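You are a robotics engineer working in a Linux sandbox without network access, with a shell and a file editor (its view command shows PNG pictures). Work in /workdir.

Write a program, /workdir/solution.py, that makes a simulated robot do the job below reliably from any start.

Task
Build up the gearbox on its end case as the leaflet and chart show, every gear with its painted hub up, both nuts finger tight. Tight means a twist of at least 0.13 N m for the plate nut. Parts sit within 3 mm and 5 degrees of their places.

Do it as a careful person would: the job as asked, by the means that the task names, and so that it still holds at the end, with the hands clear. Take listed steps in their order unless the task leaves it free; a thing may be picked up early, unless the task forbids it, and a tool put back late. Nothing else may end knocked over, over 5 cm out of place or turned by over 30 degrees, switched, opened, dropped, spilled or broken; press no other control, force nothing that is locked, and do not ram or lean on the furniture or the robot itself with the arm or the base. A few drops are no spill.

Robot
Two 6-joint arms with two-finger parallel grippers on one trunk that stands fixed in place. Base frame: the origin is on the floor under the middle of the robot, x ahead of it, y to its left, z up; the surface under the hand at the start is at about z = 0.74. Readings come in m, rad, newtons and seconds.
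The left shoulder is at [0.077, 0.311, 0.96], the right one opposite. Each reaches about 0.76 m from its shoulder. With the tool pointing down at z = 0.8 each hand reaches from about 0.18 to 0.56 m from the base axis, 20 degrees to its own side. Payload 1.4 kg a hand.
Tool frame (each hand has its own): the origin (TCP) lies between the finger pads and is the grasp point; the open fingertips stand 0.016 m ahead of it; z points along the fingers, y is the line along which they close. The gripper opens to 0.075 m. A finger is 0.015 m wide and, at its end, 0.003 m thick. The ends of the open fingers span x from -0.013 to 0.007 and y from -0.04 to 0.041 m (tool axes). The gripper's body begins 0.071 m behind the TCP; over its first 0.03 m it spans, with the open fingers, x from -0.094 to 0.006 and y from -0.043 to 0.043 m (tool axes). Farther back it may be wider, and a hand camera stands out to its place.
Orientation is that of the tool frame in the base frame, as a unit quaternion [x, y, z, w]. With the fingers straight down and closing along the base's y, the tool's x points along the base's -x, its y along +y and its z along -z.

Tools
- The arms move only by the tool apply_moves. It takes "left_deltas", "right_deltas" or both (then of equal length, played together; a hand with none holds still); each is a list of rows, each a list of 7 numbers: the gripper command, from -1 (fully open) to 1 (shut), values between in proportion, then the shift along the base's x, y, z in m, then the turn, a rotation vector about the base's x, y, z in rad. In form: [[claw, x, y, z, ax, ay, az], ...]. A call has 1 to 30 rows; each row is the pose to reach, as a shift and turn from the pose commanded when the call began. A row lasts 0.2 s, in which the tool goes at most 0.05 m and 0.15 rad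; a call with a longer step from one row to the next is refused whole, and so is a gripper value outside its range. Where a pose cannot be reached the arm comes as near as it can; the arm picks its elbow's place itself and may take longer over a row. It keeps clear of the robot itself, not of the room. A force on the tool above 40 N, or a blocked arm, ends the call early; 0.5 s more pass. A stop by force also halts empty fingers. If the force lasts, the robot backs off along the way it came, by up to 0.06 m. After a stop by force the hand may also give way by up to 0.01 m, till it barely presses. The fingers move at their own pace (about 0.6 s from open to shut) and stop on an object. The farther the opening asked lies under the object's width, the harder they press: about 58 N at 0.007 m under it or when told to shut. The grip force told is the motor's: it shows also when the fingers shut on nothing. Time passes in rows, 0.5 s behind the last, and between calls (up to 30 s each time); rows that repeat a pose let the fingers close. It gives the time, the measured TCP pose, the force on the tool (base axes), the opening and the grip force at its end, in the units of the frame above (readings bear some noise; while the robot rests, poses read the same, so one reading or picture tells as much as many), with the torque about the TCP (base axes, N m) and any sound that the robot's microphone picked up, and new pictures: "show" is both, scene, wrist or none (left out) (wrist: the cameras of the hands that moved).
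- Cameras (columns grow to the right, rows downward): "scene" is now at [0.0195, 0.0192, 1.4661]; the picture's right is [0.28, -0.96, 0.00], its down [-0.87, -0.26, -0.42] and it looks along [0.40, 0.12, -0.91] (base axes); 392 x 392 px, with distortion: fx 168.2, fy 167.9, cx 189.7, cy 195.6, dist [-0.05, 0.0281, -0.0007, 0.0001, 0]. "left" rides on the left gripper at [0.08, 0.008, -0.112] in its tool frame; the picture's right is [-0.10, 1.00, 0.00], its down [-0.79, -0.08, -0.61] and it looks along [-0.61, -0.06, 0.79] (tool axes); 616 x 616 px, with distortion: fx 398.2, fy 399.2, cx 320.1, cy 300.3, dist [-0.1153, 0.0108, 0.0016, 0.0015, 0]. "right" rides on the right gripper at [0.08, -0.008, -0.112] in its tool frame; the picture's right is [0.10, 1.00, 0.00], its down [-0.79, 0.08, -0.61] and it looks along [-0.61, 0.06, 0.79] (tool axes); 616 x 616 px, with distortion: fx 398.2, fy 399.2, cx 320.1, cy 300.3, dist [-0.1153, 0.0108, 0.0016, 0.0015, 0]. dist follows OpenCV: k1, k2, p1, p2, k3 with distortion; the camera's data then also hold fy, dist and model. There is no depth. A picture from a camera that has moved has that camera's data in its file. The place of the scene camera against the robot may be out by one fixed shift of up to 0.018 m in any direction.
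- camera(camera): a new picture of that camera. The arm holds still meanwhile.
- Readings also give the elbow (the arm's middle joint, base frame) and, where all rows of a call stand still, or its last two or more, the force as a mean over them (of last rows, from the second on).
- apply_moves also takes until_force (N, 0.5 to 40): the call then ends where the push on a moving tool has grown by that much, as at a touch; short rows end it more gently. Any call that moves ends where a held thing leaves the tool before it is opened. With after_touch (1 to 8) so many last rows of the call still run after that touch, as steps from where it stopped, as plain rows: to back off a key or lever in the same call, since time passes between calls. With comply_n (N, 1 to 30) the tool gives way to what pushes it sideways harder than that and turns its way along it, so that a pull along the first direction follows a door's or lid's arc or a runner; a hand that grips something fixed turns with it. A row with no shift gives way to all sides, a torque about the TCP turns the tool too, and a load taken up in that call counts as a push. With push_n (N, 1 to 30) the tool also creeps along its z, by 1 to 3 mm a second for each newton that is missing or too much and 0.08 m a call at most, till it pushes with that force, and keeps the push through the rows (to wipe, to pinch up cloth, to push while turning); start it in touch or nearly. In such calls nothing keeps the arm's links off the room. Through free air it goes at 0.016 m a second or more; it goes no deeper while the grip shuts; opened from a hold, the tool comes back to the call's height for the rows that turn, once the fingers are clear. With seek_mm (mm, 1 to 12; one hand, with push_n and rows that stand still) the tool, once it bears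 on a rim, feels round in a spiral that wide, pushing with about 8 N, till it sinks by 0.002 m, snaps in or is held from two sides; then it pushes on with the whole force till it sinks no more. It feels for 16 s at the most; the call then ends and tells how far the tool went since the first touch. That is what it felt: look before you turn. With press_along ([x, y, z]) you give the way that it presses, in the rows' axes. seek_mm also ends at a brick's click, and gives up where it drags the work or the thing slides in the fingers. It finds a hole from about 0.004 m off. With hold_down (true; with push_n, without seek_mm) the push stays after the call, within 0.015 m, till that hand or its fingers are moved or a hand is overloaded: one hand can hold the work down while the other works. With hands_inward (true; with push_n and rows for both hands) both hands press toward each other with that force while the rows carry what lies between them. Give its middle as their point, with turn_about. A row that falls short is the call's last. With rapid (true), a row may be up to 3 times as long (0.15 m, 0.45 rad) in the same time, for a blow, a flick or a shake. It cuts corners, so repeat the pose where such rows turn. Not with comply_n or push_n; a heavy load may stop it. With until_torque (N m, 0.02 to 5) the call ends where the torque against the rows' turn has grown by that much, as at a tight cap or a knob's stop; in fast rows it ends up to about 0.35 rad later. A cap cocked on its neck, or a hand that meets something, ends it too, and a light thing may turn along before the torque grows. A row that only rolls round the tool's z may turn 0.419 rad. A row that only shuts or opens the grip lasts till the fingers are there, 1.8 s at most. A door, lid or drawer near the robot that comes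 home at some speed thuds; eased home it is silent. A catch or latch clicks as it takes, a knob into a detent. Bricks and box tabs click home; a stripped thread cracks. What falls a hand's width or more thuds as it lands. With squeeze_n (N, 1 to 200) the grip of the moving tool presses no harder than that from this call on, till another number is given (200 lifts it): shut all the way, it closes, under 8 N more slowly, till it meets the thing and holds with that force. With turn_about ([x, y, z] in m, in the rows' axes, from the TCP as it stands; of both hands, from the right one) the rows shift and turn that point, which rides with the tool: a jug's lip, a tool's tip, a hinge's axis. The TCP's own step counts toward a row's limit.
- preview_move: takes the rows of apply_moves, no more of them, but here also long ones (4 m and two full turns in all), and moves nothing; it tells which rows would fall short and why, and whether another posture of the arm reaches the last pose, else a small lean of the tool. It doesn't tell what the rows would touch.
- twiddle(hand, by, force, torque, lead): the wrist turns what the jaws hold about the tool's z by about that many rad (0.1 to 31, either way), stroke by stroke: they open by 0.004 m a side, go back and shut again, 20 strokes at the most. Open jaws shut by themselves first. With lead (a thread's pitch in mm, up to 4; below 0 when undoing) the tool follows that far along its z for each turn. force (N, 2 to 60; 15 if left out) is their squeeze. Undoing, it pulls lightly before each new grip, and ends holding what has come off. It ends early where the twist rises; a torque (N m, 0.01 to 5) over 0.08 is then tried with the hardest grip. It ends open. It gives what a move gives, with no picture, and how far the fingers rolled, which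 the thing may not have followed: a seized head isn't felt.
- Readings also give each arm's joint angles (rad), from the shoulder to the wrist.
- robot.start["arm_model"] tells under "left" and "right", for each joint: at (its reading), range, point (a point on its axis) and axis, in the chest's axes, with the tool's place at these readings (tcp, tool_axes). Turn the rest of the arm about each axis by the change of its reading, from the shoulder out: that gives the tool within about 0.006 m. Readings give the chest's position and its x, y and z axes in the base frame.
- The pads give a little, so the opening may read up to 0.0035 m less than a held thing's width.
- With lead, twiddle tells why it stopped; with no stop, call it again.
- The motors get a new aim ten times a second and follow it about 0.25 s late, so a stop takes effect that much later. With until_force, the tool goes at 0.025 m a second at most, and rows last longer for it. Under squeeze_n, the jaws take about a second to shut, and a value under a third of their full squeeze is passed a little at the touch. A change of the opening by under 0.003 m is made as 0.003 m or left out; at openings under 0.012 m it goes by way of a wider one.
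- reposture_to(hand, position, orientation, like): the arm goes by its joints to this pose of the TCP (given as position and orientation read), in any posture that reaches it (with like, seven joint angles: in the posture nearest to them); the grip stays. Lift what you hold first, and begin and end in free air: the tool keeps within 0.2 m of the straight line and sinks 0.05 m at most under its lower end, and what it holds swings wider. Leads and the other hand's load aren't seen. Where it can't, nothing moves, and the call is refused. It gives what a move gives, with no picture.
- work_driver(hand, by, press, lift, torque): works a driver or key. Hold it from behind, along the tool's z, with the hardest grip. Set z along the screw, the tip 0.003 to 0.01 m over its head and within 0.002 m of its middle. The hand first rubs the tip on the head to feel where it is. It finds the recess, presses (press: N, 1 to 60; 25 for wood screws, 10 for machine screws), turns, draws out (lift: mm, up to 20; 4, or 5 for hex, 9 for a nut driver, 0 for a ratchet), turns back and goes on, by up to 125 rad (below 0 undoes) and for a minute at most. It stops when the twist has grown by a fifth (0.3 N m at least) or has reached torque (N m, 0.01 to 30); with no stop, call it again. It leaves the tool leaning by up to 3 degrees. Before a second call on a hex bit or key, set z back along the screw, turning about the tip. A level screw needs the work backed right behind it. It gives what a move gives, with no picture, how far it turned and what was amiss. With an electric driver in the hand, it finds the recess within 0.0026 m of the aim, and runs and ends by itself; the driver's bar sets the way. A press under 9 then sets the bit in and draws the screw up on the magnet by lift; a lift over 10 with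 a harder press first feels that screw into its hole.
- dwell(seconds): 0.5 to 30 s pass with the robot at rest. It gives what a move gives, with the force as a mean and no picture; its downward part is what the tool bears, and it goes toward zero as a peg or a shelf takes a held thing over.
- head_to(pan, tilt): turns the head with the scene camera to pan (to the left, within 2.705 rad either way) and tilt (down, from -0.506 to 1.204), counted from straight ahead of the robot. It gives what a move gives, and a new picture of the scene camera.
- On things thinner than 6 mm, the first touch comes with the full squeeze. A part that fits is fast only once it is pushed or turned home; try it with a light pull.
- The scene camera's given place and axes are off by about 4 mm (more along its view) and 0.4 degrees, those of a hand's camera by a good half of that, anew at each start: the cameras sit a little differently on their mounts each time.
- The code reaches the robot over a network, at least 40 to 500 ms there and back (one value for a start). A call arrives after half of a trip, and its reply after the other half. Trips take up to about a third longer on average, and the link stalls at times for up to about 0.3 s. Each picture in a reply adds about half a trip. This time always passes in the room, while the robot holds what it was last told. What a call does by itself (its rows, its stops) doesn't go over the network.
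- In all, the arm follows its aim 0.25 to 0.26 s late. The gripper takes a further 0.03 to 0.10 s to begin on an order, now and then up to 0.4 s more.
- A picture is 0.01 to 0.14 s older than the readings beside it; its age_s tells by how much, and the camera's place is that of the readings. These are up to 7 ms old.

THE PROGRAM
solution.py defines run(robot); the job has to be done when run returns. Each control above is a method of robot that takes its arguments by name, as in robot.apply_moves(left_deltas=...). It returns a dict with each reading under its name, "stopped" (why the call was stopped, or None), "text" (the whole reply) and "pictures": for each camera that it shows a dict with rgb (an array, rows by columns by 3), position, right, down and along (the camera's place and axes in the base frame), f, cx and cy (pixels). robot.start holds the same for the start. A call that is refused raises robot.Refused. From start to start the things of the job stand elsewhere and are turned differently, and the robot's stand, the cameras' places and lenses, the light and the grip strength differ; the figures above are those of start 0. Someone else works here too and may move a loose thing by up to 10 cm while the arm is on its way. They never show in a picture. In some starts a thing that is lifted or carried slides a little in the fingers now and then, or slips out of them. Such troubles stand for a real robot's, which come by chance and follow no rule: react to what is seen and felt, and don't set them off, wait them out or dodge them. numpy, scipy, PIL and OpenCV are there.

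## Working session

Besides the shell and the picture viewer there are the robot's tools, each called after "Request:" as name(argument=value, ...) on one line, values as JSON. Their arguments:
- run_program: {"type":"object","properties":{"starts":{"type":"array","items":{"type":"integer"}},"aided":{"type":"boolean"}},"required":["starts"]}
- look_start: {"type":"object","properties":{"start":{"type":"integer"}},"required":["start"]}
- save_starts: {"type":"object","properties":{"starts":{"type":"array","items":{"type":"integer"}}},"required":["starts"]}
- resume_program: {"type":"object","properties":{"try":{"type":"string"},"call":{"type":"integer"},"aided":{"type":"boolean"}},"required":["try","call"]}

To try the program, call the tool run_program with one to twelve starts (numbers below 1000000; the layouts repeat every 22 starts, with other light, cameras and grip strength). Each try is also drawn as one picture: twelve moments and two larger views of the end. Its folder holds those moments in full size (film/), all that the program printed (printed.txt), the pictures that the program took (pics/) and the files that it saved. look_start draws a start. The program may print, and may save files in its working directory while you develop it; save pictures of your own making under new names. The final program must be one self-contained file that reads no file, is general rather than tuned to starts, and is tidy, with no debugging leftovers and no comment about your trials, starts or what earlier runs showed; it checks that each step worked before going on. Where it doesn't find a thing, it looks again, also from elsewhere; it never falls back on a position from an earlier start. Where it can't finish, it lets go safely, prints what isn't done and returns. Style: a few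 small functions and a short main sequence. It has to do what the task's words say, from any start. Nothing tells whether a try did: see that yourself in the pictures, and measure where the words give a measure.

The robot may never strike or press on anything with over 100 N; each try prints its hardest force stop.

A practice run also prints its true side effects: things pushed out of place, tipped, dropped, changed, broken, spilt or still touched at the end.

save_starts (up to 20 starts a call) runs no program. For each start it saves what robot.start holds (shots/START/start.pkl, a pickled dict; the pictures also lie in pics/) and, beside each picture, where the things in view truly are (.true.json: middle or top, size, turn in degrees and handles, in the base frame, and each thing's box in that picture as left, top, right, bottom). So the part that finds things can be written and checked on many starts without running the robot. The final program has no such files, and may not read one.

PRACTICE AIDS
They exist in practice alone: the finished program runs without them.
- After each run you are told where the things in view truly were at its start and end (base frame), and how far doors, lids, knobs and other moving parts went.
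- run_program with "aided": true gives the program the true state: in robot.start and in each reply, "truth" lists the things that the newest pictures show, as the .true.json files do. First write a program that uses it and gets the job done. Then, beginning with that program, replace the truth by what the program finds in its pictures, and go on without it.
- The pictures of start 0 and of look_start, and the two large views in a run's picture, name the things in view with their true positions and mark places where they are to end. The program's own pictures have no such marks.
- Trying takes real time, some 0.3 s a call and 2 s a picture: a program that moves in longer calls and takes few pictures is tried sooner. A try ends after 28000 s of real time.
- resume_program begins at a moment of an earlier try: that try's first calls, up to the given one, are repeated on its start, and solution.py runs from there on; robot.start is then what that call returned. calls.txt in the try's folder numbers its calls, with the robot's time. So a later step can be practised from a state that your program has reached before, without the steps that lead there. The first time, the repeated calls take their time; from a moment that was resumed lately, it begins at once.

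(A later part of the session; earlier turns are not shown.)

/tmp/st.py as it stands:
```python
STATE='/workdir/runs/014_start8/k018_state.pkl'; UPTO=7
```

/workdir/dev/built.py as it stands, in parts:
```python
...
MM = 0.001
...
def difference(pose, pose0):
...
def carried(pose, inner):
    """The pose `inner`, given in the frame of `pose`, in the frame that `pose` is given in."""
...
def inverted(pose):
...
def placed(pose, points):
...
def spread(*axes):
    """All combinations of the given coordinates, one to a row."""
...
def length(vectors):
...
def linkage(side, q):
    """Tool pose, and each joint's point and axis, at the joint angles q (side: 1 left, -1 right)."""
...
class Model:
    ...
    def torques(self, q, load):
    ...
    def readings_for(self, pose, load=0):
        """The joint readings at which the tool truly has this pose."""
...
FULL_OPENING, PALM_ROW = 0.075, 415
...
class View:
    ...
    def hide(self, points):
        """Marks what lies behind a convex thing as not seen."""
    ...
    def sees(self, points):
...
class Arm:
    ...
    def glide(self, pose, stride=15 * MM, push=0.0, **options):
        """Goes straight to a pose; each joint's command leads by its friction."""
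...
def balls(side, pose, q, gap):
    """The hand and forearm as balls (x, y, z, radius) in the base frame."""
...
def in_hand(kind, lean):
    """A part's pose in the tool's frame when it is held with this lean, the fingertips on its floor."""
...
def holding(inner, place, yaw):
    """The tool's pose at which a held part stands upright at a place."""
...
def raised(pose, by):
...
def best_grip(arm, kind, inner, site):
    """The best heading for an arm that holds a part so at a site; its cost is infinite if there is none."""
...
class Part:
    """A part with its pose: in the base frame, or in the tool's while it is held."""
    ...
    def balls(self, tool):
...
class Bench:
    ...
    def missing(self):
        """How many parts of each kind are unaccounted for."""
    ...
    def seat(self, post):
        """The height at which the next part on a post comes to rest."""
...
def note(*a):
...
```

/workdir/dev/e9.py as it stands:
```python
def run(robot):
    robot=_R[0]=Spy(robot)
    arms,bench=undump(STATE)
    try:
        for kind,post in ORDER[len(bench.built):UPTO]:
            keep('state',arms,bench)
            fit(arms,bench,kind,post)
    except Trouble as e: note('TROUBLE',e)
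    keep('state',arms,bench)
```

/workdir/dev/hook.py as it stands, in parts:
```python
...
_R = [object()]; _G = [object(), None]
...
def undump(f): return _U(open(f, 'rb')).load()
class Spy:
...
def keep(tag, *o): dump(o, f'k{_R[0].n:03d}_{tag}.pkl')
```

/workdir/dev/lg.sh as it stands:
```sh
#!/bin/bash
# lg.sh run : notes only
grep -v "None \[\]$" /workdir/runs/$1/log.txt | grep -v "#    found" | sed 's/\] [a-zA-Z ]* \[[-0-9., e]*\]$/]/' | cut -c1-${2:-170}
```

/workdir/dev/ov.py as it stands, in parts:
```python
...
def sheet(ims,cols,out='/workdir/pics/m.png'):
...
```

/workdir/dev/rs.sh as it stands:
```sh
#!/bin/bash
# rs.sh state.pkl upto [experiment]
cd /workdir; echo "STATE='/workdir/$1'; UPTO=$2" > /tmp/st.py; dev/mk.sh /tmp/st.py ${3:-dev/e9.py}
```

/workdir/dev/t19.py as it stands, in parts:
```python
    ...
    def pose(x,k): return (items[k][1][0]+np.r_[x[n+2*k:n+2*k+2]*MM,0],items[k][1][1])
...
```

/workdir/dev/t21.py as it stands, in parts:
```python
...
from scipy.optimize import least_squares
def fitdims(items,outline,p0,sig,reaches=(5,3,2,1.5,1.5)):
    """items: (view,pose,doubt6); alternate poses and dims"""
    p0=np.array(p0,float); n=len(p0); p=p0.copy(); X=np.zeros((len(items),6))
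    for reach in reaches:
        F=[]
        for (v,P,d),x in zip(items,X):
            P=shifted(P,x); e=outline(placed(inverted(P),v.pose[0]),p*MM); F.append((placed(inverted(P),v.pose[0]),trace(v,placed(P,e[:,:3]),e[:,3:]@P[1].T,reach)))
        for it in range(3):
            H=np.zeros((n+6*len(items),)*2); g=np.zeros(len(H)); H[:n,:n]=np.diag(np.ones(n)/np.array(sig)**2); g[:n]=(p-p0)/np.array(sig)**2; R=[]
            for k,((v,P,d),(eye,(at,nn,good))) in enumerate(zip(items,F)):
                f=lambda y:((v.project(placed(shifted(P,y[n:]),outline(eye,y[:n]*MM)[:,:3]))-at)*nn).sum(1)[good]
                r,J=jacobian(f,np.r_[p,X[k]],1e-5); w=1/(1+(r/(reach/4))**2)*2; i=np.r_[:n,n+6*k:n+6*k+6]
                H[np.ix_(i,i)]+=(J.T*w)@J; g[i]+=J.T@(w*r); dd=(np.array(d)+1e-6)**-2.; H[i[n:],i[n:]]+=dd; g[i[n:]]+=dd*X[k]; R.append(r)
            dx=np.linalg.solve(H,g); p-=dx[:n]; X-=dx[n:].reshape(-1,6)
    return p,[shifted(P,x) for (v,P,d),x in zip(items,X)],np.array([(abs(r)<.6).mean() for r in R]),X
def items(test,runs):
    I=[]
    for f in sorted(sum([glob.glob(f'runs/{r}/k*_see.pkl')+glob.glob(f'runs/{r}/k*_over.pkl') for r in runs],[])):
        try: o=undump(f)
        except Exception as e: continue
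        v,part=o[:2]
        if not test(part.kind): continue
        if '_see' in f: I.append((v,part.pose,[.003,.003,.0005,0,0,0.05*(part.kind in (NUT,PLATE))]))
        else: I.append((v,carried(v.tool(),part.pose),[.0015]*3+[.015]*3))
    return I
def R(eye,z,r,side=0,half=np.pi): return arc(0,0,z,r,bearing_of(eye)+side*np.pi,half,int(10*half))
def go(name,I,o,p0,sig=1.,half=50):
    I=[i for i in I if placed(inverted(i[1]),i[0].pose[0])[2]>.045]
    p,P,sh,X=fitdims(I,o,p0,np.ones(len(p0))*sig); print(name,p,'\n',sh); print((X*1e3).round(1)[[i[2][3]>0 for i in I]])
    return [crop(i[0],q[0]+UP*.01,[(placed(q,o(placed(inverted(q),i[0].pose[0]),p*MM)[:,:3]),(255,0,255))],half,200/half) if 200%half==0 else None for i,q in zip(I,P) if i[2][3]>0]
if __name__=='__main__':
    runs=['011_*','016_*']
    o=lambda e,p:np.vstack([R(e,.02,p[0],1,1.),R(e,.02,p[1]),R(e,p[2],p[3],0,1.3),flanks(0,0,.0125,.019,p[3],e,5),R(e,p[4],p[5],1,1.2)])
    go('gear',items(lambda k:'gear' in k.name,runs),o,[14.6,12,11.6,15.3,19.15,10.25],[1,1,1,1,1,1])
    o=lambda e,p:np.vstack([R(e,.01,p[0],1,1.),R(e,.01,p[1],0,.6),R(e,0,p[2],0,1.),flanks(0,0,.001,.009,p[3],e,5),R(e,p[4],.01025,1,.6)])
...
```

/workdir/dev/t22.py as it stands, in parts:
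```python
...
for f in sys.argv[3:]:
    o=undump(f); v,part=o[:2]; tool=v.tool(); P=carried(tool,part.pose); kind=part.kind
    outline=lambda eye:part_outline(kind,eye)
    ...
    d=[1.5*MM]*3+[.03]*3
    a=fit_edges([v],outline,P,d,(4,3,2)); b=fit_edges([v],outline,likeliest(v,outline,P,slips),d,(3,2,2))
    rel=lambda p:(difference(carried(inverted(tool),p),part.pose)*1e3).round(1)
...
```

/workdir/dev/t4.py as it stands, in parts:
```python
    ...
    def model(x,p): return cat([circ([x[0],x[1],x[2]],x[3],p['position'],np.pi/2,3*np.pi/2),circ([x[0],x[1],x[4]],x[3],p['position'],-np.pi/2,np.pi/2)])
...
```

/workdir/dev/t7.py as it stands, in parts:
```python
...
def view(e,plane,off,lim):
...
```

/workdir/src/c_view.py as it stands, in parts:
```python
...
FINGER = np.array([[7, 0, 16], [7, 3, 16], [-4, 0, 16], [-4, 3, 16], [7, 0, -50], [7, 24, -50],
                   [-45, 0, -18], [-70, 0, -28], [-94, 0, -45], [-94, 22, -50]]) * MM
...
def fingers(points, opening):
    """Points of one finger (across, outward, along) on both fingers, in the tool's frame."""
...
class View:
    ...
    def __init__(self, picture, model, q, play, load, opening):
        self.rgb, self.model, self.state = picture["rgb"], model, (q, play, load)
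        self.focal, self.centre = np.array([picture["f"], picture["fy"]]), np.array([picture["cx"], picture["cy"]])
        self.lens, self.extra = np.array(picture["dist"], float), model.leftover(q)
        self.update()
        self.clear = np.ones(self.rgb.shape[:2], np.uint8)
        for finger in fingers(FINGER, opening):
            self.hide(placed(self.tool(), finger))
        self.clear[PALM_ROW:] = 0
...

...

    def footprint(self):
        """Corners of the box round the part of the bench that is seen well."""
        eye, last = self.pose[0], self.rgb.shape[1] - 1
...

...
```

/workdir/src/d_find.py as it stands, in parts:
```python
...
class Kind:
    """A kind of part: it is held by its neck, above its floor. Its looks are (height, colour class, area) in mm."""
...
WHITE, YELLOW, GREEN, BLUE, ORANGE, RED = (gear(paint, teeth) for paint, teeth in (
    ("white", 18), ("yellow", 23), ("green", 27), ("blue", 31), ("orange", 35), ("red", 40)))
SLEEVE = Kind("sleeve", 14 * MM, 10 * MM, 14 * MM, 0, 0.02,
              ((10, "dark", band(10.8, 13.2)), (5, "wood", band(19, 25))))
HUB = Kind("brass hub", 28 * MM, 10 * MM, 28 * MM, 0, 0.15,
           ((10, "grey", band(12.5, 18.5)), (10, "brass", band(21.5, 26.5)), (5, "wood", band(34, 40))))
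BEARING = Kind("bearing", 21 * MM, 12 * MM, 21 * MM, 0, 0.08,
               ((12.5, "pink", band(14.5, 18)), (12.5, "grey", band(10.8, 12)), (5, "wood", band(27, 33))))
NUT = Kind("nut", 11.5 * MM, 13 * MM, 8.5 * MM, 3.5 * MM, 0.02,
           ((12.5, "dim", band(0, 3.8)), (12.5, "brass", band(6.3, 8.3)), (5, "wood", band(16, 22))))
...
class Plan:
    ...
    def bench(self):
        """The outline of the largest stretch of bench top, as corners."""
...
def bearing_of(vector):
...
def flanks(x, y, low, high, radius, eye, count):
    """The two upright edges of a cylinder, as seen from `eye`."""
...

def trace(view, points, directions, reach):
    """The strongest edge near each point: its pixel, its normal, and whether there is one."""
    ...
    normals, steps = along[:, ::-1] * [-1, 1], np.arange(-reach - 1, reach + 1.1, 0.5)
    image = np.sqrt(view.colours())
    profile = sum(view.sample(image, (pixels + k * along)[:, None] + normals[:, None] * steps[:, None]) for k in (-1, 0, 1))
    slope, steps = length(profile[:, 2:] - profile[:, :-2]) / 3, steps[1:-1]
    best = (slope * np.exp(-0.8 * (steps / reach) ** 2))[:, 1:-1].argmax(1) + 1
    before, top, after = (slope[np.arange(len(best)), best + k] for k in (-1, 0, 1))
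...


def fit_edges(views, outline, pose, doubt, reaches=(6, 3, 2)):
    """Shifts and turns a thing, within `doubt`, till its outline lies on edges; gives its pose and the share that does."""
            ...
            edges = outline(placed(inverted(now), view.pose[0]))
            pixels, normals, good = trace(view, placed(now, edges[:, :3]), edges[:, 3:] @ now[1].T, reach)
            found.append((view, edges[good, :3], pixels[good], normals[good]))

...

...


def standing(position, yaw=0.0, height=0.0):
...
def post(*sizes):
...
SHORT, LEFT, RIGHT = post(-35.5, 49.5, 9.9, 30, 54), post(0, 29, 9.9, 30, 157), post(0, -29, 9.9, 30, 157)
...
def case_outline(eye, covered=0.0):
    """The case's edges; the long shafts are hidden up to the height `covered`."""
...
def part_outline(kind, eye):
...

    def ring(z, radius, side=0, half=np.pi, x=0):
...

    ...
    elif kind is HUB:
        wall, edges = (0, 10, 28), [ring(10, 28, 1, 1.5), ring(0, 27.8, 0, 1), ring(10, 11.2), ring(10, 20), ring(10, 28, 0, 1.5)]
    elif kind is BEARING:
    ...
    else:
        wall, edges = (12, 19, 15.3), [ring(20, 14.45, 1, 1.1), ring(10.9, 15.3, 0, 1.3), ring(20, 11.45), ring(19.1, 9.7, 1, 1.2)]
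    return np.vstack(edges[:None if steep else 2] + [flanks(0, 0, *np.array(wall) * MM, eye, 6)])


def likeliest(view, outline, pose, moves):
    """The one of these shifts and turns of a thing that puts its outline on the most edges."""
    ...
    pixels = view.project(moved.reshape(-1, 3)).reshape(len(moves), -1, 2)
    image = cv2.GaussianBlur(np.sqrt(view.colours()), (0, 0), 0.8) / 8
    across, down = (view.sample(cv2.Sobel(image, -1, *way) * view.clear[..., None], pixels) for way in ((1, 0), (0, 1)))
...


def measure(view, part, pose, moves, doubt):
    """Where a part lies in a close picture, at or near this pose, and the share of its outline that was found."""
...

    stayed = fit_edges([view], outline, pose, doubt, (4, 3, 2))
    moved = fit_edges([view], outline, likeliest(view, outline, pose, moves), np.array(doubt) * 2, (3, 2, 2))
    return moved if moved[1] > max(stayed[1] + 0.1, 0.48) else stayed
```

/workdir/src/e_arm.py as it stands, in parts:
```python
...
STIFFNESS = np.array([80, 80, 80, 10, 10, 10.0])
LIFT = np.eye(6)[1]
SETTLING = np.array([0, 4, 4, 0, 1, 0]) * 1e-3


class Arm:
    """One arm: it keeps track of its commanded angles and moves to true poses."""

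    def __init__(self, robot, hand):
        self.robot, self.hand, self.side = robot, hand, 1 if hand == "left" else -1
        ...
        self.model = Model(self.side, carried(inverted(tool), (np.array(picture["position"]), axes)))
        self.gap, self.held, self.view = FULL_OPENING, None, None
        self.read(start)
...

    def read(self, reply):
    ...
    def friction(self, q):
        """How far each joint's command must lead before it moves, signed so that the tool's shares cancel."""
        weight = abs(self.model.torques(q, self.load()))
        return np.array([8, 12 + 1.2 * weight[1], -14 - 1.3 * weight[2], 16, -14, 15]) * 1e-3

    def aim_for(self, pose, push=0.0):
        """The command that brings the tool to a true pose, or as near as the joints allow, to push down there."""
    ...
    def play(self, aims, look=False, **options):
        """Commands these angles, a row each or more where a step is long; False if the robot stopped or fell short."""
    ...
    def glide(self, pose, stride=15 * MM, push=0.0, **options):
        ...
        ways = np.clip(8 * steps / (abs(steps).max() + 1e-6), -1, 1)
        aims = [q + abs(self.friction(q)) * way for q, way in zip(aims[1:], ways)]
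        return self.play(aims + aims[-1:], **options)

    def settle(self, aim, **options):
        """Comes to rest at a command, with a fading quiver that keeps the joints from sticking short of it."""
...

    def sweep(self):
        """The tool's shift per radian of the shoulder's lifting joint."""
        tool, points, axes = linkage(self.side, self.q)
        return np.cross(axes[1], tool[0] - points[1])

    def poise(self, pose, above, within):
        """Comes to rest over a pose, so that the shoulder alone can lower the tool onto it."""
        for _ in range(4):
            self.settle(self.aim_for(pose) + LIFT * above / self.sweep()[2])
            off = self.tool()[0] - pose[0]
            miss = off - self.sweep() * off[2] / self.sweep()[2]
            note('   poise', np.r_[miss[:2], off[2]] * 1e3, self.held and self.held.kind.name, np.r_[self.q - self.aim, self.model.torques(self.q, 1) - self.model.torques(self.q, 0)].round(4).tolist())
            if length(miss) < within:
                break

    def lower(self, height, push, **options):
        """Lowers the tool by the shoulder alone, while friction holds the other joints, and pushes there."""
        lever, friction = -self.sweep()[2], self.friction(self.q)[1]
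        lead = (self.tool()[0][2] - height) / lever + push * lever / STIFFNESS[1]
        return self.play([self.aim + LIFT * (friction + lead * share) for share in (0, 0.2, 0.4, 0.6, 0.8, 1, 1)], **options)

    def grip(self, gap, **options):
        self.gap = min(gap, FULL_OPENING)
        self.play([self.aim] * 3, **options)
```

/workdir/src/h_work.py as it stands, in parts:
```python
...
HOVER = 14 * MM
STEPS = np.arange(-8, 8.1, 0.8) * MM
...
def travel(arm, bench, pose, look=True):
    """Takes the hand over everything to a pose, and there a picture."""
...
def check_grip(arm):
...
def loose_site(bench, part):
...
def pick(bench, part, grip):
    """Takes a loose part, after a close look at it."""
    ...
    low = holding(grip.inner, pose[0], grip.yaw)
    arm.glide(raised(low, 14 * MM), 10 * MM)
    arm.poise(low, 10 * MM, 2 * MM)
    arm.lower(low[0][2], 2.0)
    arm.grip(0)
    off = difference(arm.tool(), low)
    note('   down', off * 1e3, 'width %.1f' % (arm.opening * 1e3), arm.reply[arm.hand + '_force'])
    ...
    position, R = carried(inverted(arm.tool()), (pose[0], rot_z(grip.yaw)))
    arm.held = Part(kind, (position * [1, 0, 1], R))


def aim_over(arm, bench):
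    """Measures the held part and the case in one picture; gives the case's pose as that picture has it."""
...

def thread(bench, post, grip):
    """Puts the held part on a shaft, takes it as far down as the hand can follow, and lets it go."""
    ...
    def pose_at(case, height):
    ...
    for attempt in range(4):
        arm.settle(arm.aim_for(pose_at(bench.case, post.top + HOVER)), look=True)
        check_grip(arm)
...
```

View /workdir/pics/m.png

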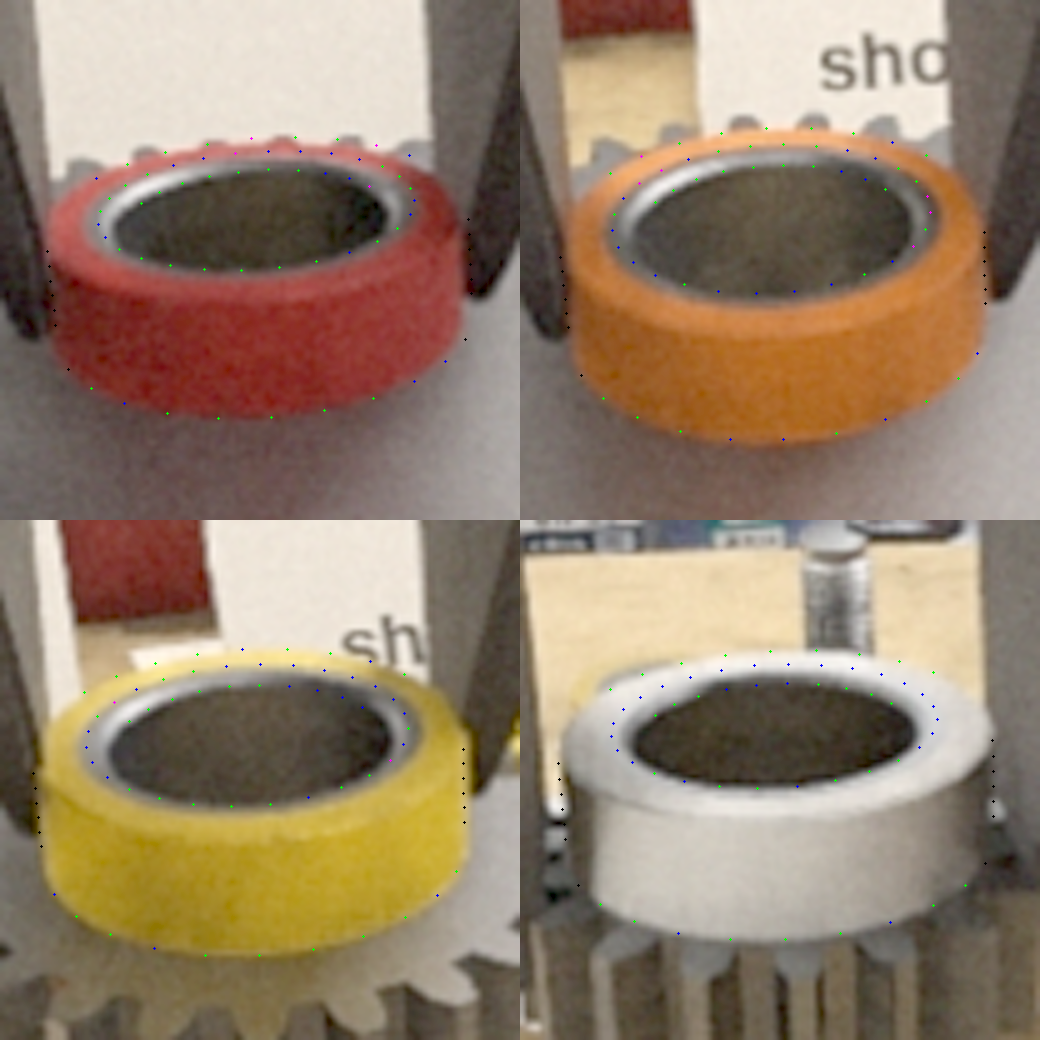

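```bash
cd /workdir; python - <<'EOF'
p='src/d_find.py'; s=open(p).read()
a=s.index("    best = (slope * np.exp("); b=s.index("def fit_edges")
s=s[:a]+'''    crests = np.where(slope[:, 1:-1] >= np.maximum(slope[:, :-2], slope[:, 2:]), slope[:, 1:-1], 0)
    best = (crests * np.exp(-0.8 * (steps[1:-1] / reach) ** 2)).argmax(1) + 1
    before, top, after = (slope[np.arange(len(best)), best + k] for k in (-1, 0, 1))
    offset = steps[best] + np.clip((before - after) / (2 * (before - 2 * top + after) - 1e-9), -1, 1) / 2
    return pixels + normals * offset[:, None], normals, view.sees(points) & (crests.max(1) > 0.025)


'''+s[b:]
open(p,'w').write(s)

p='src/e_arm.py'; s=open(p).read()
s=s.replace("SETTLING = np.array([0, 4, 4, 0, 1, 0]) * 1e-3","SETTLING = np.array([0, 2, 4, 0, 1, 0]) * 1e-3\nRUN_UP = np.array([12, 20, -20, 20, -20, 20]) * 1e-3")
s=s.replace('''"""How far each joint's command must lead before it moves, signed so that the tool's shares cancel."""''','''"""How far each joint's command must lead for it to move."""''')
s=s.replace("np.array([8, 12 + 1.2 * weight[1], -14 - 1.3 * weight[2], 16, -14, 15]) * 1e-3","np.array([6.5, 12 + 1.2 * weight[1], 12 + 1.1 * weight[2], 16.5, 10, 10]) * 1e-3")
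s=s.replace("q + abs(self.friction(q)) * way","q + self.friction(q) * way")
a=s.index("    def settle("); b=s.index("    def grip(")
s=s[:a]+'''    def sweep(self):
        """The tool's shift per radian of the shoulder's lifting joint."""
        tool, points, axes = linkage(self.side, self.q)
        return np.cross(axes[1], tool[0] - points[1])

    def settle(self, pose, above=0.0, **options):
        """Comes to rest over a pose. Each joint runs up from the same side as always, and learns what it falls short."""
        lift = LIFT * above / self.sweep()[2]
        aim = self.aim_for(pose) + lift
        lead = self.friction(aim) * np.sign(RUN_UP) + self.trim
        back = aim - RUN_UP - lead
        run = [aim + lead - RUN_UP * share for share in (1, 0.75, 0.5, 0.25, 0, 0)]
        self.play([(self.aim + back) / 2, back, back] + run, **options)
        short = self.model.readings_for(pose) + lift - self.model.readings_for(self.tool())
        self.trim = np.clip(self.trim + 0.3 * np.clip(short, -0.012, 0.012), -0.012, 0.012)

    def poise(self, pose, above, within):
        """Comes to rest so that the shoulder alone can lower the tool onto a pose; False if it keeps missing."""
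        for _ in range(5):
            self.settle(pose, above)
            off = self.tool()[0] - pose[0]
            miss = off - self.sweep() * off[2] / self.sweep()[2]
            note('   poise', np.r_[miss[:2], off[2]] * 1e3, self.trim * 1e3, self.held and self.held.kind.name, np.r_[self.q - self.aim, self.model.torques(self.q, 1) - self.model.torques(self.q, 0)].round(4).tolist())
            if length(miss) < within:
                break
        return length(miss) < 3 * MM

    def lower(self, height, push, **options):
        """Lowers the tool by the shoulder alone, while friction holds the other joints, and pushes there."""
        lever = -self.sweep()[2]
        lead = (self.tool()[0][2] - height) / lever + push * lever / STIFFNESS[1]
        return self.play([self.aim + LIFT * lead * share for share in (0.2, 0.4, 0.6, 0.8, 1, 1)], **options)

'''+s[b:]
s=s.replace("self.gap, self.held, self.view = FULL_OPENING, None, None","self.gap, self.held, self.view, self.trim = FULL_OPENING, None, None, np.zeros(6)")
s=s.replace('''class Arm:
    """One arm: it keeps track of its commanded angles and moves to true poses."""
''','''class Arm:
    """One arm: it keeps track of its commanded angles and moves to true poses."""
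    trim = np.zeros(6)  # DEV
''')
open(p,'w').write(s)
p='src/h_work.py'; s=open(p).read()
s=s.replace("arm.settle(arm.aim_for(pose_at(bench.case, post.top + HOVER)), look=True)","arm.settle(pose_at(bench.case, post.top + HOVER), look=True)")
open(p,'w').write(s)
p='dev/t21.py'; s=open(p).read()
s=s.replace("runs=['011_*','016_*']","runs=['014_*','016_*']")
s=s.replace("go('gear',items(lambda k:'gear' in k.name,runs),o,[14.6,12,11.6,15.3,19.15,10.25],[1,1,1,1,1,1])","go('gear',items(lambda k:'gear' in k.name and k is not WHITE,runs),o,[14.6,12,11.,15.3,19.15,10.25],[1,1,1,.1,1,1])\n    go('white',items(lambda k:k is WHITE,runs),o,[14.6,11,10.,14.3,19.15,10.25],[1,1,1,1,1,1])")
open(p,'w').write(s)
EOF
python dev/t21.py 2>/dev/null | head -24; python dev/t22.py 56 3 runs/016_start8/k*_over.pkl runs/011_start8/k068_over.pkl runs/014_start0/k022_over.pkl runs/014_start8/k022_over.pkl
```

```text
gear [14.88 10.78 11.33 15.23 19.33  9.75] 
 [0.75 0.65 0.84 0.52 0.83 0.77 0.91 0.79 0.7  0.85 0.96 0.77 0.92 0.8 ]
[[ -1.   -0.   -0.1  -3.2   2.9   0. ]
 [  0.1   0.1  -0.8  -0.9  -0.7  -0. ]
 [ -0.6   0.1  -0.6  -1.3 -20.1   0.4]
 [ -0.8   0.1  -0.3  -0.6 -19.9   0. ]
 [  0.2   0.1  -1.1  -2.5  12.6  -0.2]]
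white [15.29 10.15 11.49 15.12 19.26 10.29] 
 [0.67 0.74 0.85]
[[-0.1  0.5 -0.3 -8.3 -1.2 -0. ]]
sleeve [15.17 12.47 13.8  13.96 -0.32] 
 [0.68 0.55]
[[ -0.5   0.4  -0.1   3.2 -12.5  -0.1]]
hub [11.18 19.97 27.93 27.82  0.83] 
 [0.97 0.77]
[[ 0.1  0.6 -1.   4.6 -9.5  0.1]]
016_start8/k021_over.pkl yellow 0.78 [ 1.  -0.3  1.  -4.1 19.1  4.9] | 0.65 [ 0.   0.   5.8  0.3 96.3 -0.4]
016_start8/k034_over.pkl red ge 0.70 [-0.  -0.6  0.7 11.9 -3.  -8.3] | 0.66 [-1.1  0.   2.6  1.3 -0.5 -0.9]
016_start8/k041_over.pkl red ge 0.66 [  0.1  -1.3  -0.1  33.4 -47.2 -23.5] | 0.67 [ -1.7  -0.    3.7  -0.8 -38.2   0.5]
016_start8/k060_over.pkl white  0.57 [ 0.1 -0.1  0.  -5.7  1.9  3.3] | 0.38 [ -7.7  -0.    6.6  -2.9 349.6   2.5]
016_start8/k078_over.pkl brass  0.56 [-0.3  0.1  1.3  8.8 -9.1 -3.9] | 0.95 [  1.2  -0.1   0.    4.1 -57.7  -1.8]
016_start8/k090_over.pkl sleeve 0.69 [  0.4  -0.1  -1.8  -1.2 -90.3   1.6] | 0.97 [  -2.1    0.     2.1   -2.2 -156.4    1.3]
016_start8/k125_over.pkl orange 0.60 [  0.2   0.1   0.3   2.3 -18.9  -1.4] | 0.69 [  0.7  -0.1  -0.3 -17.3 -38.6   9.5]
016_start8/k140_over.pkl yellow 0.66 [ 0.1  0.2  1.1  3.4 22.9 -1.9] | 0.71 [-0.1  0.3  1.5 -0.2 20.4  0.2]
011_start8/k068_over.pkl sleeve 0.00 [ 0.  0.  0. -0.  0. -0.] | 0.50 [ -7.2   0.1  -5.6  -6.3 395.7   5.6]
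014_start0/k022_over.pkl yellow 0.65 [-0.2 -0.5  0.3  5.2 -2.6 -5.4] | 0.50 [  3.9   0.1   0.9   2.1 243.7  -2.8]
014_start8/k022_over.pkl yellow 0.61 [ 0.2 -0.4 -0.7 -2.8  0.9  3.4] | 0.74 [  3.   -0.1  -2.3  -0.3 106.2   0.4]
```

```bash
cd /workdir; python - <<'EOF'
p='src/c_view.py'; s=open(p).read()
s=s.replace('''        for finger in fingers(FINGER, opening):
''','''        for finger in fingers(FINGER, opening + (6 * MM if load else 0)):
''')
s=s.replace('''    def footprint(self):''','''    def contrasts(self, paint):
        """The picture in which to look for edges: those of paint show best without light and shade."""
        colours = self.colours()
        return colours - colours.mean(2, keepdims=True) if paint else np.sqrt(colours)

    def footprint(self):''')
open(p,'w').write(s)
p='src/d_find.py'; s=open(p).read()
s=s.replace("def trace(view, points, directions, reach):","def trace(view, image, points, directions, reach):").replace("    image = np.sqrt(view.colours())\n    profile","    profile")
s=s.replace("def fit_edges(views, outline, pose, doubt, reaches=(6, 3, 2)):","def fit_edges(views, outline, pose, doubt, reaches, paint=False):")
s=s.replace("trace(view, placed(now","trace(view, view.contrasts(paint), placed(now")
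s=s.replace("def likeliest(view, outline, pose, moves):","def likeliest(view, outline, pose, moves, paint):").replace("cv2.GaussianBlur(np.sqrt(view.colours()), (0, 0), 0.8) / 8","cv2.GaussianBlur(view.contrasts(paint), (0, 0), 0.8) / 8")
s=s.replace('''    stayed = fit_edges([view], outline, pose, doubt, (4, 3, 2))
    moved = fit_edges([view], outline, likeliest(view, outline, pose, moves), np.array(doubt) * 2, (3, 2, 2))''','''    paint = part.kind in PAINTED
    stayed = fit_edges([view], outline, pose, doubt, (4, 3, 2), paint)
    moved = fit_edges([view], outline, likeliest(view, outline, pose, moves, paint), np.array(doubt) * 2, (3, 2, 2), paint)''')
s=s.replace("SLEEVE = Kind(","PAINTED = YELLOW, GREEN, BLUE, ORANGE, RED\nSLEEVE = Kind(")
open(p,'w').write(s)
p='dev/t21.py'; s=open(p).read()
s=s.replace("def fitdims(items,outline,p0,sig,","def fitdims(items,outline,p0,sig,paint,").replace("trace(v,placed","trace(v,v.contrasts(paint),placed").replace("np.ones(len(p0))*sig)","np.ones(len(p0))*sig,name=='gear')")
s=s.replace("else: I.append((v,carried","else:\n            v.clear[5:400,5:-5]=1; I.append((v,carried")
s=s.replace("    go('gear',items(lambda k:'gear' in k.name and k is not WHITE,runs),o,[14.6,12,11.,15.3,19.15,10.25],[1,1,1,.1,1,1])",
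"    g=lambda e,p:np.vstack([R(e,.02,p[0],1,1.),R(e,.02,p[1]),R(e,p[2],p[3],0,1.3),flanks(0,0,.0125,.019,p[3],e,5)])\n    sheet(go('gear',items(lambda k:'gear' in k.name and k is not WHITE,runs),g,[14.6,12,11.,15.3],[1,1,1,1]),4)")
open(p,'w').write(s)
p='dev/t22.py'; s=open(p).read()
s=s.replace("d,(4,3,2))","d,(4,3,2),pt)").replace("P,slips),d,(3,2,2))","P,slips,pt),d,(3,2,2),pt)").replace("kind=part.kind","kind=part.kind; pt=kind in PAINTED; v.clear[5:400,5:-5]=1")
open(p,'w').write(s)
EOF
python dev/t21.py 2>/dev/null | head -14
```

```text
gear [15.09 12.09 11.37 15.2 ] 
 [1.   0.8  0.98 0.97 0.97 0.94 1.   0.94 0.94 1.   1.   0.95 0.95 0.94]
[[ -0.1  -0.   -0.7  12.1  10.9  -0.1]
 [  0.1   0.1  -0.9   0.   -0.4   0. ]
 [ -0.    0.1  -1.   -6.6 -24.2   0.3]
 [ -0.4   0.   -0.6  -0.2 -24.4   0. ]
 [ -0.9   0.2  -0.7  -0.   23.   -0.2]]
white [15.31 10.11 11.48 15.09 19.29 10.27] 
 [0.6  0.74 0.87]
[[-0.   0.4 -0.4 -9.1 -2.5 -0. ]]
sleeve [15.06 12.57 13.84 13.88 -0.36] 
 [0.68 0.63]
[[  0.7   0.2  -0.7   1.5 -15.2  -0.2]]
hub [11.19 19.97 27.92 27.81  0.81] 
```

View /workdir/pics/m.png

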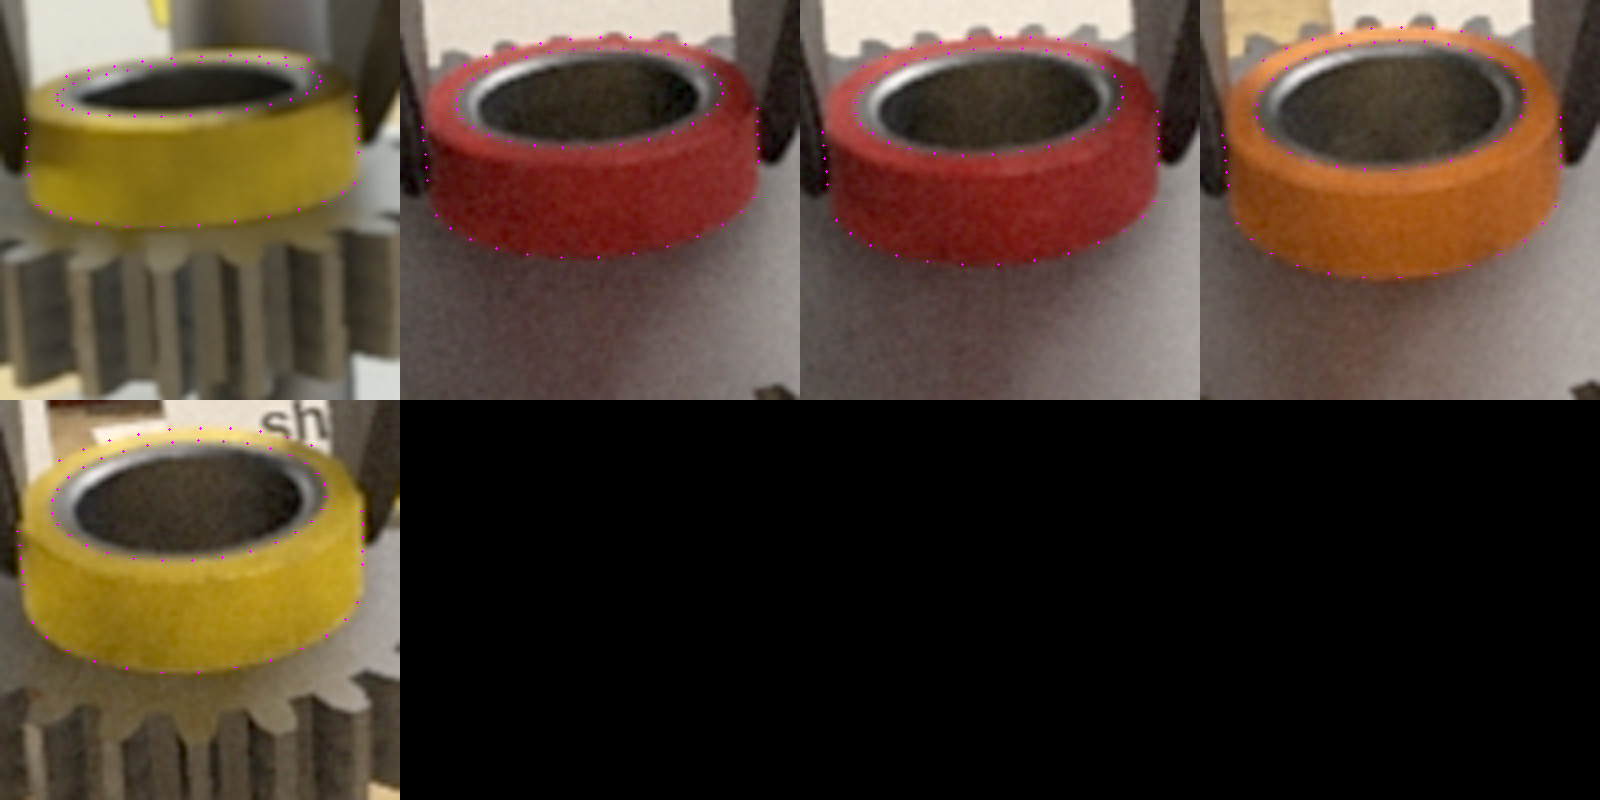

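```bash
cd /workdir; python - <<'EOF'
p='src/d_find.py'; s=open(p).read()
s=s.replace('''    else:
        wall, edges = (12, 19, 15.3), [ring(20, 14.45, 1, 1.1), ring(10.9, 15.3, 0, 1.3), ring(20, 11.45), ring(19.1, 9.7, 1, 1.2)]
''','''    else:
        bore = [ring(20, 10.5, 0, 1.2), ring(19.2, 10.25, 1, 1.5)] if kind is WHITE else [ring(20, 12.1)]
        wall, edges = (12.5, 19.5, 15.2), [ring(20, 15.1, 1, 1.4), ring(11.4, 15.2, 0, 1.3)] + bore
''')
s=s.replace("ring(0, 27.8, 0, 1), ring(10, 11.2), ring(10, 20), ring(10, 28, 0, 1.5)]","ring(0, 27.8, 0, 1), ring(10, 11.2), ring(10, 20), ring(10, 27.9, 0, 1.5)]")
open(p,'w').write(s)
p='src/h_work.py'; s=open(p).read()
a=s.index("def aim_over"); b=s.index("def thread")
s=s[:a]+'''def check_hold(arm):
    """Measures in the newest picture how the part now lies in the fingers."""
    check_grip(arm)
    view, tool = arm.view, arm.view.tool()
    slips = spread(STEPS, [0], STEPS, [0], np.linspace(-0.4, 0.4, 17), [0]) @ block_diag(tool[1], tool[1]).T
    pose, share = measure(view, arm.held, carried(tool, arm.held.pose), slips, [1.2 * MM] * 3 + [0.02] * 3)
    inner = carried(inverted(tool), pose)
    note('   held %.2f' % share, difference(inner, arm.held.pose) * 1e3)
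    if share > 0.45:
        arm.held.pose = inner
    view.hide(arm.held.balls(tool)[:, :3])


def aim_over(arm, bench):
    """Measures the held part and the case in one picture; gives the case's pose as that picture has it."""
    keep('over', arm.view, arm.held, bench.case, bench.seat(LEFT))
    check_hold(arm)
    case, seen = fit_edges([arm.view], lambda eye: case_outline(eye, bench.seat(RIGHT)), bench.case, [1 * MM] * 3 + [0.002] * 3, (4, 3, 2))
    note('   case %.2f' % seen, difference(case, bench.case) * 1e3)
    return case if seen > 0.3 else bench.case


def put_down(bench, grip, place):
    """Stands the held part on the bench and lets it go."""
    arm, kind = grip.arm, grip.arm.held.kind
    low = holding(arm.held.pose, place, grip.yaw)
    travel(arm, bench, raised(low, 25 * MM), look=False)
    arm.settle(low, 12 * MM)
    arm.lower(low[0][2], 0.5)
    position, R = carried(arm.tool(), arm.held.pose)
    bench.parts.append(Part(kind, standing(position, bearing_of(R[:, 0]))))
    arm.held = None
    arm.grip(2 * kind.neck + 12 * MM)
    arm.glide(raised(low, 30 * MM))


'''+s[b:]
s=s.replace("arm.poise(low, 10 * MM, 2 * MM)","arm.poise(low, 12 * MM, 2 * MM)").replace("arm.glide(raised(low, 14 * MM), 10 * MM)","arm.glide(raised(low, 17 * MM), 10 * MM)")
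s=s.replace("arm.lower(low[0][2], 2.0)","arm.lower(low[0][2], PUSH)").replace("    arm.grip(0)\n","    arm.grip(0, squeeze_n=SQUEEZE)\n")
s=s.replace("    arm.held = Part(kind, (position * [1, 0, 1], R))","    arm.held = Part(kind, (position * [1, 0, 1], R))")
open(p,'w').write(s)
EOF
echo "PUSH=1.0; SQUEEZE=200" >> dev/hook.py
cat > dev/e11.py <<'EOF'
def run(robot):
    global PUSH,SQUEEZE
    robot=_R[0]=Spy(robot)
    arms,bench=undump(STATE)
    arm=arms[1]
    for kind,lean,dx,PUSH,SQUEEZE in [(SLEEVE,35,0,2,200),(SLEEVE,35,0,.5,200),(SLEEVE,35,0,1,20),(SLEEVE,35,2,1,200),(SLEEVE,35,-2,1,200),(SLEEVE,20,0,1,200),(SLEEVE,45,0,1,200),(HUB,25,0,1,200),(HUB,40,0,1,200),(BEARING,25,0,1,200),(BEARING,40,0,1,200),(NUT,25,0,1,200),(NUT,40,0,1,200)]:
        inner=in_hand(kind,np.radians(lean)); inner=carried(inner,(np.array([dx*MM,0,0]),np.eye(3)))
        ways=[(best_grip(arm,kind,inner,loose_site(bench,p)),p) for p in bench.parts if p.kind is kind]
        g,part=min(ways,key=lambda w:w[0].cost)
        note('>',kind.name,lean,dx,PUSH,SQUEEZE,'%.1f'%g.cost)
        if g.cost==np.inf: continue
        try:
            pick(bench,part,g)
            arm.play([arm.aim],look=True); keep('over',arm.view,arm.held,bench.case); check_hold(arm)
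            up=raised(arm.tool(),.06); arm.glide(up,.03); arm.settle(up); arm.settle(up,look=True); note('  mass',(arm.model.readings_for(up)-arm.q)*1e3,arm.trim*1e3); keep('over',arm.view,arm.held,bench.case); check_hold(arm)
            put_down(bench,g,part.pose[0])
        except Trouble as e:
            note(e); arm.held=None; arm.grip(.07); bench.parts.append(part)
EOF
dev/rs.sh runs/014_start0/k018_state.pkl 7 dev/e11.py
```

```text
(no output)
```

Request:
resume_program(try="014_start0", call=18)

```text
start 0: the program ran to its end; ended at 338 s after 128 calls; force stops 0; side effects: none; picture: runs/018_start0/film.png
truly, at the start (base frame, m): eighteen tooth gear middle [0.593, 0.49, 0.75], turned -88.0 degrees; forty tooth gear middle [0.469, 0.716, 0.75], turned -24.0 degrees; twenty-three tooth gear middle [0.406, 0.601, 0.75], turned -47.0 degrees; spacer sleeve middle [0.394, -0.055, 0.745], turned -145.0 degrees; synchro hub middle [0.575, -0.232, 0.745], turned -58.0 degrees; twenty-three tooth gear middle [0.26, 0.324, 0.75], turned 103.0 degrees; thirty-five tooth gear middle [0.306, 0.508, 0.75], turned 41.0 degrees; spacer sleeve middle [0.268, -0.258, 0.745], turned 68.0 degrees; spacer sleeve middle [0.394, -0.133, 0.745], turned 134.0 degrees; twenty-seven tooth gear middle [0.291, 0.631, 0.75], turned 57.0 degrees; thirty-one tooth gear middle [0.413, 0.49, 0.75], turned 100.0 degrees; spacer sleeve middle [0.258, 0.039, 0.745], turned 49.0 degrees; synchro hub middle [0.26, -0.166, 0.745], turned -34.0 degrees; thirty-one tooth gear middle [0.566, 0.388, 0.75], turned 22.0 degrees; twenty-seven tooth gear middle [0.436, 0.395, 0.75], turned 158.0 degrees; sealed bearing middle [0.361, -0.214, 0.746], turned -64.0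 degrees
truly, at the end (base frame, m): eighteen tooth gear middle [0.593, 0.49, 0.75], turned -88.0 degrees; forty tooth gear middle [0.469, 0.716, 0.75], turned -24.0 degrees; twenty-three tooth gear middle [0.406, 0.601, 0.75], turned -47.0 degrees; spacer sleeve middle [0.449, 0.021, 0.745], turned -147.0 degrees; twenty-three tooth gear middle [0.26, 0.324, 0.75], turned 103.0 degrees; thirty-five tooth gear middle [0.306, 0.508, 0.75], turned 41.0 degrees; spacer sleeve middle [0.268, -0.258, 0.745], turned 68.0 degrees; twenty-seven tooth gear middle [0.291, 0.631, 0.75], turned 57.0 degrees; thirty-one tooth gear middle [0.413, 0.49, 0.75], turned 100.0 degrees; spacer sleeve middle [0.258, 0.039, 0.745], turned 49.0 degrees; synchro hub middle [0.26, -0.166, 0.745], turned -34.0 degrees; thirty-one tooth gear middle [0.566, 0.388, 0.75], turned 22.0 degrees; twenty-seven tooth gear middle [0.436, 0.395, 0.75], turned 158.0 degrees; sealed bearing middle [0.361, -0.214, 0.746], turned -64.0 degrees; bearing plate middle [0.579, 0.145, 0.745], turned 82.0 degrees; plate nut middle [0.389, 0.015, 0.747], turned -134.0 degrees
> sleeve 35 0 2 200 0.6
> sleeve 35 0 0.5 200 0.6
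> sleeve 35 0 1 20 0.6
the sleeve was not gripped well
> sleeve 35 2 1 200 0.6
the sleeve is not where it was
> sleeve 35 -2 1 200 0.6
the sleeve is not where it was
> sleeve 20 0 1 200 0.5
the sleeve is not where it was
> sleeve 45 0 1 200 0.8
the sleeve is not where it was
> brass hub 25 0 1 200 0.5
> brass hub 40 0 1 200 0.7
> bearing 25 0 1 200 0.4
> bearing 40 0 1 200 0.7
> nut 25 0 1 200 0.5
> nut 40 0 1 200 0.7
```

```bash
cd /workdir; dev/lg.sh 018_start0 | grep -v "loc"; python dev/ov.py 4 60 3 runs/018_start0/k*_over.pkl
```

```text
# > sleeve 35 0 2 200 0.6
#    see 0.83 [ 0.8  0.4 -0. ]
#    poise [ 2.2  0.2 13.2] [ 0.3 -0.5  2.  -0.4 -1.4  0.3]
#    poise [ 0.6  1.3 12.6] [-0.3 -0.8  3.4 -0.7 -1.5  1.2]
#    down [ 1.1  2.3 -0.4  2.5 -1.   4.3] width 27.0 [-1.0, -1.6, 1.9]
#    held 0.78 [-0.5  0.4  0.4 -0.6  2.   0.4]
#   mass [-2.9  1.7 -3.1  1.4 -0.8  0.2] [ 0.4 -0.2  2.3 -0.2 -1.7  3.2]
#    held 0.92 [-0.3  0.1  0.4 -2.6 -3.3  1.8]
# > sleeve 35 0 0.5 200 0.6
#    see 0.86 [ 0.9  0.3 -0. ]
#    poise [ 1.9  1.5 12.9] [-0.6 -1.3  5.2 -2.3 -2.5  3. ]
#    poise [-0.4  1.9 11.4] [-1.5 -2.3  6.6 -3.4 -1.7  2.9]
#    down [-0.5  1.  -0.1  1.7  5.7  3.3] width 26.7 [-1.5, -1.8, 1.3]
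#    held 0.87 [ 0.7 -0.1  0.   0.1  2.3 -0. ]
#   mass [-1.1  2.4 -7.4  4.9 -0.2  1.5] [-2.2 -1.3  2.9 -1.1 -2.7  3.5]
#    held 0.79 [-0.1 -0.   0.   0.  -2.5 -0. ]
# > sleeve 35 0 1 20 0.6
#    see 0.95 [ 1.6 -0.6  0. ]
#    poise [-0.6  1.2 11.8] [-2.1 -1.4  3.6 -1.3 -2.   3. ]
#    down [ 0.2  2.  -0.   1.8  2.3  0.5] width 0.0 [-1.2, -1.0, 1.4]
# the sleeve was not gripped well
# > sleeve 35 2 1 200 0.6
#    see 0.00 [0. 0. 0.]
# the sleeve is not where it was
# > sleeve 35 -2 1 200 0.6
#    see 0.00 [0. 0. 0.]
# the sleeve is not where it was
# > sleeve 20 0 1 200 0.5
#    see 0.00 [0. 0. 0.]
# the sleeve is not where it was
# > sleeve 45 0 1 200 0.8
#    see 0.00 [0. 0. 0.]
# the sleeve is not where it was
# > brass hub 25 0 1 200 0.5
#    see 0.93 [ 0.2  0.1 -0.1]
#    poise [ 1.2 -0.3 12.8] [-1.7 -2.3  6.  -2.5 -1.8  2.4]
#    down [0.1 1.6 0.4 3.6 3.5 1.1] width 54.9 [-2.1, -0.1, 1.2]
#    held 0.96 [-0.2  0.  -0.  -0.7 -0.2  0.3]
#   mass [-4.2 -1.3  1.  -4.  -2.8 -3.1] [-3.2 -3.2  7.8 -5.9 -2.8  1.8]
#    held 0.96 [-0.1 -0.   0.2  0.2 -1.5 -0.1]
# > brass hub 40 0 1 200 0.7
#    see 0.92 [ 0.3 -1.  -0.1]
#    poise [ 1.  -1.  12.6] [-1.7 -2.3  6.  -4.  -0.8  2.9]
#    down [ 0.7 -1.2  0.6  3.  -0.4 -1.4] width 54.8 [-3.2, -0.6, 3.4]
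#    held 0.94 [-0.6  0.1 -0.   0.2  1.  -0.2]
#   mass [ 0.2 -0.   6.5 -5.2  1.9  2.9] [-0.1 -2.1  5.6 -4.5 -0.4  3.3]
#    held 0.95 [-0.  -0.   0.   0.2 -0.  -0.1]
# > bearing 25 0 1 200 0.4
#    see 0.61 [0.4 0.2 0.1]
#    poise [ 0.8 -0.4 12.9] [-0.1 -1.9  6.  -5.6 -1.4  3.5]
#    down [ 0.2  0.5 -0.3  3.3  4.8 -0.5] width 40.6 [-3.0, -1.7, 2.9]
#    held 0.53 [  0.2   0.2   0.2  -3.  -10.7   1.4]
#   mass [-3.  -0.9  0.2  3.   3.2  0.5] [-0.9 -2.9  5.4 -4.6 -1.2  3.6]
#    held 0.62 [ -0.3  -0.2   0.3  -4.4 -13.1   2. ]
# > bearing 40 0 1 200 0.7
#    see 0.55 [ 0.2 -0.8 -0.2]
#    poise [ 0.2 -0.7 13.8] [-0.6 -1.   5.5 -4.5 -0.9  2.8]
#    down [ 0.5  0.9 -0.5  3.4  0.8 -2.6] width 40.6 [-2.5, -1.1, 3.4]
#    held 0.48 [  0.4   0.3  -0.6  -2.6 -15.    2. ]
#   mass [-2.9  3.5 -6.   3.8 -2.1 -6.3] [-1.6 -0.1  3.5 -1.7 -3.1  1.6]
#    held 0.49 [ 0.3 -0.2 -0.4  4.5 -6.1 -3.6]
# > nut 25 0 1 200 0.5
#    see 0.76 [-0.1  0.5  0.1]
#    poise [ 0.2  0.4 11.3] [ 0.3 -0.6  3.5 -1.4 -1.3  2.3]
#    down [-0.9  2.5 -0.6  0.5  6.1  3.4] width 17.8 [-1.4, -2.2, 1.0]
#    held 0.67 [ -5.9   0.4   4.9  -4.5 -42.4  19.7]
#   mass [-3.2 -3.8  6.2 -3.4  0.  -1.7] [-0.6 -1.3  5.1 -3.3 -2.2  2.3]
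#    held 0.63 [-0.3  0.2  0.3  0.6  0.6  0.5]
# > nut 40 0 1 200 0.7
#    see 0.81 [-1.2 -5.2  0.1]
#    poise [-0.7  0.5 11.6] [-1.9 -0.7  4.9 -4.3 -3.   2.1]
#    down [-1.7  0.9 -1.2 -2.9  7.8  0.3] width 17.8 [-1.7, -1.5, 1.5]
#    held 0.91 [ 0.2 -0.1  0.5  0.1  3.2  2. ]
#   mass [ 0.1  0.3 -0.1 -0.4  1.8  2.5] [-1.4 -0.4  4.8 -3.5 -3.4  3.5]
#    held 0.88 [ 0.   0.1  0.  -0.5  0.1  3.2]
```

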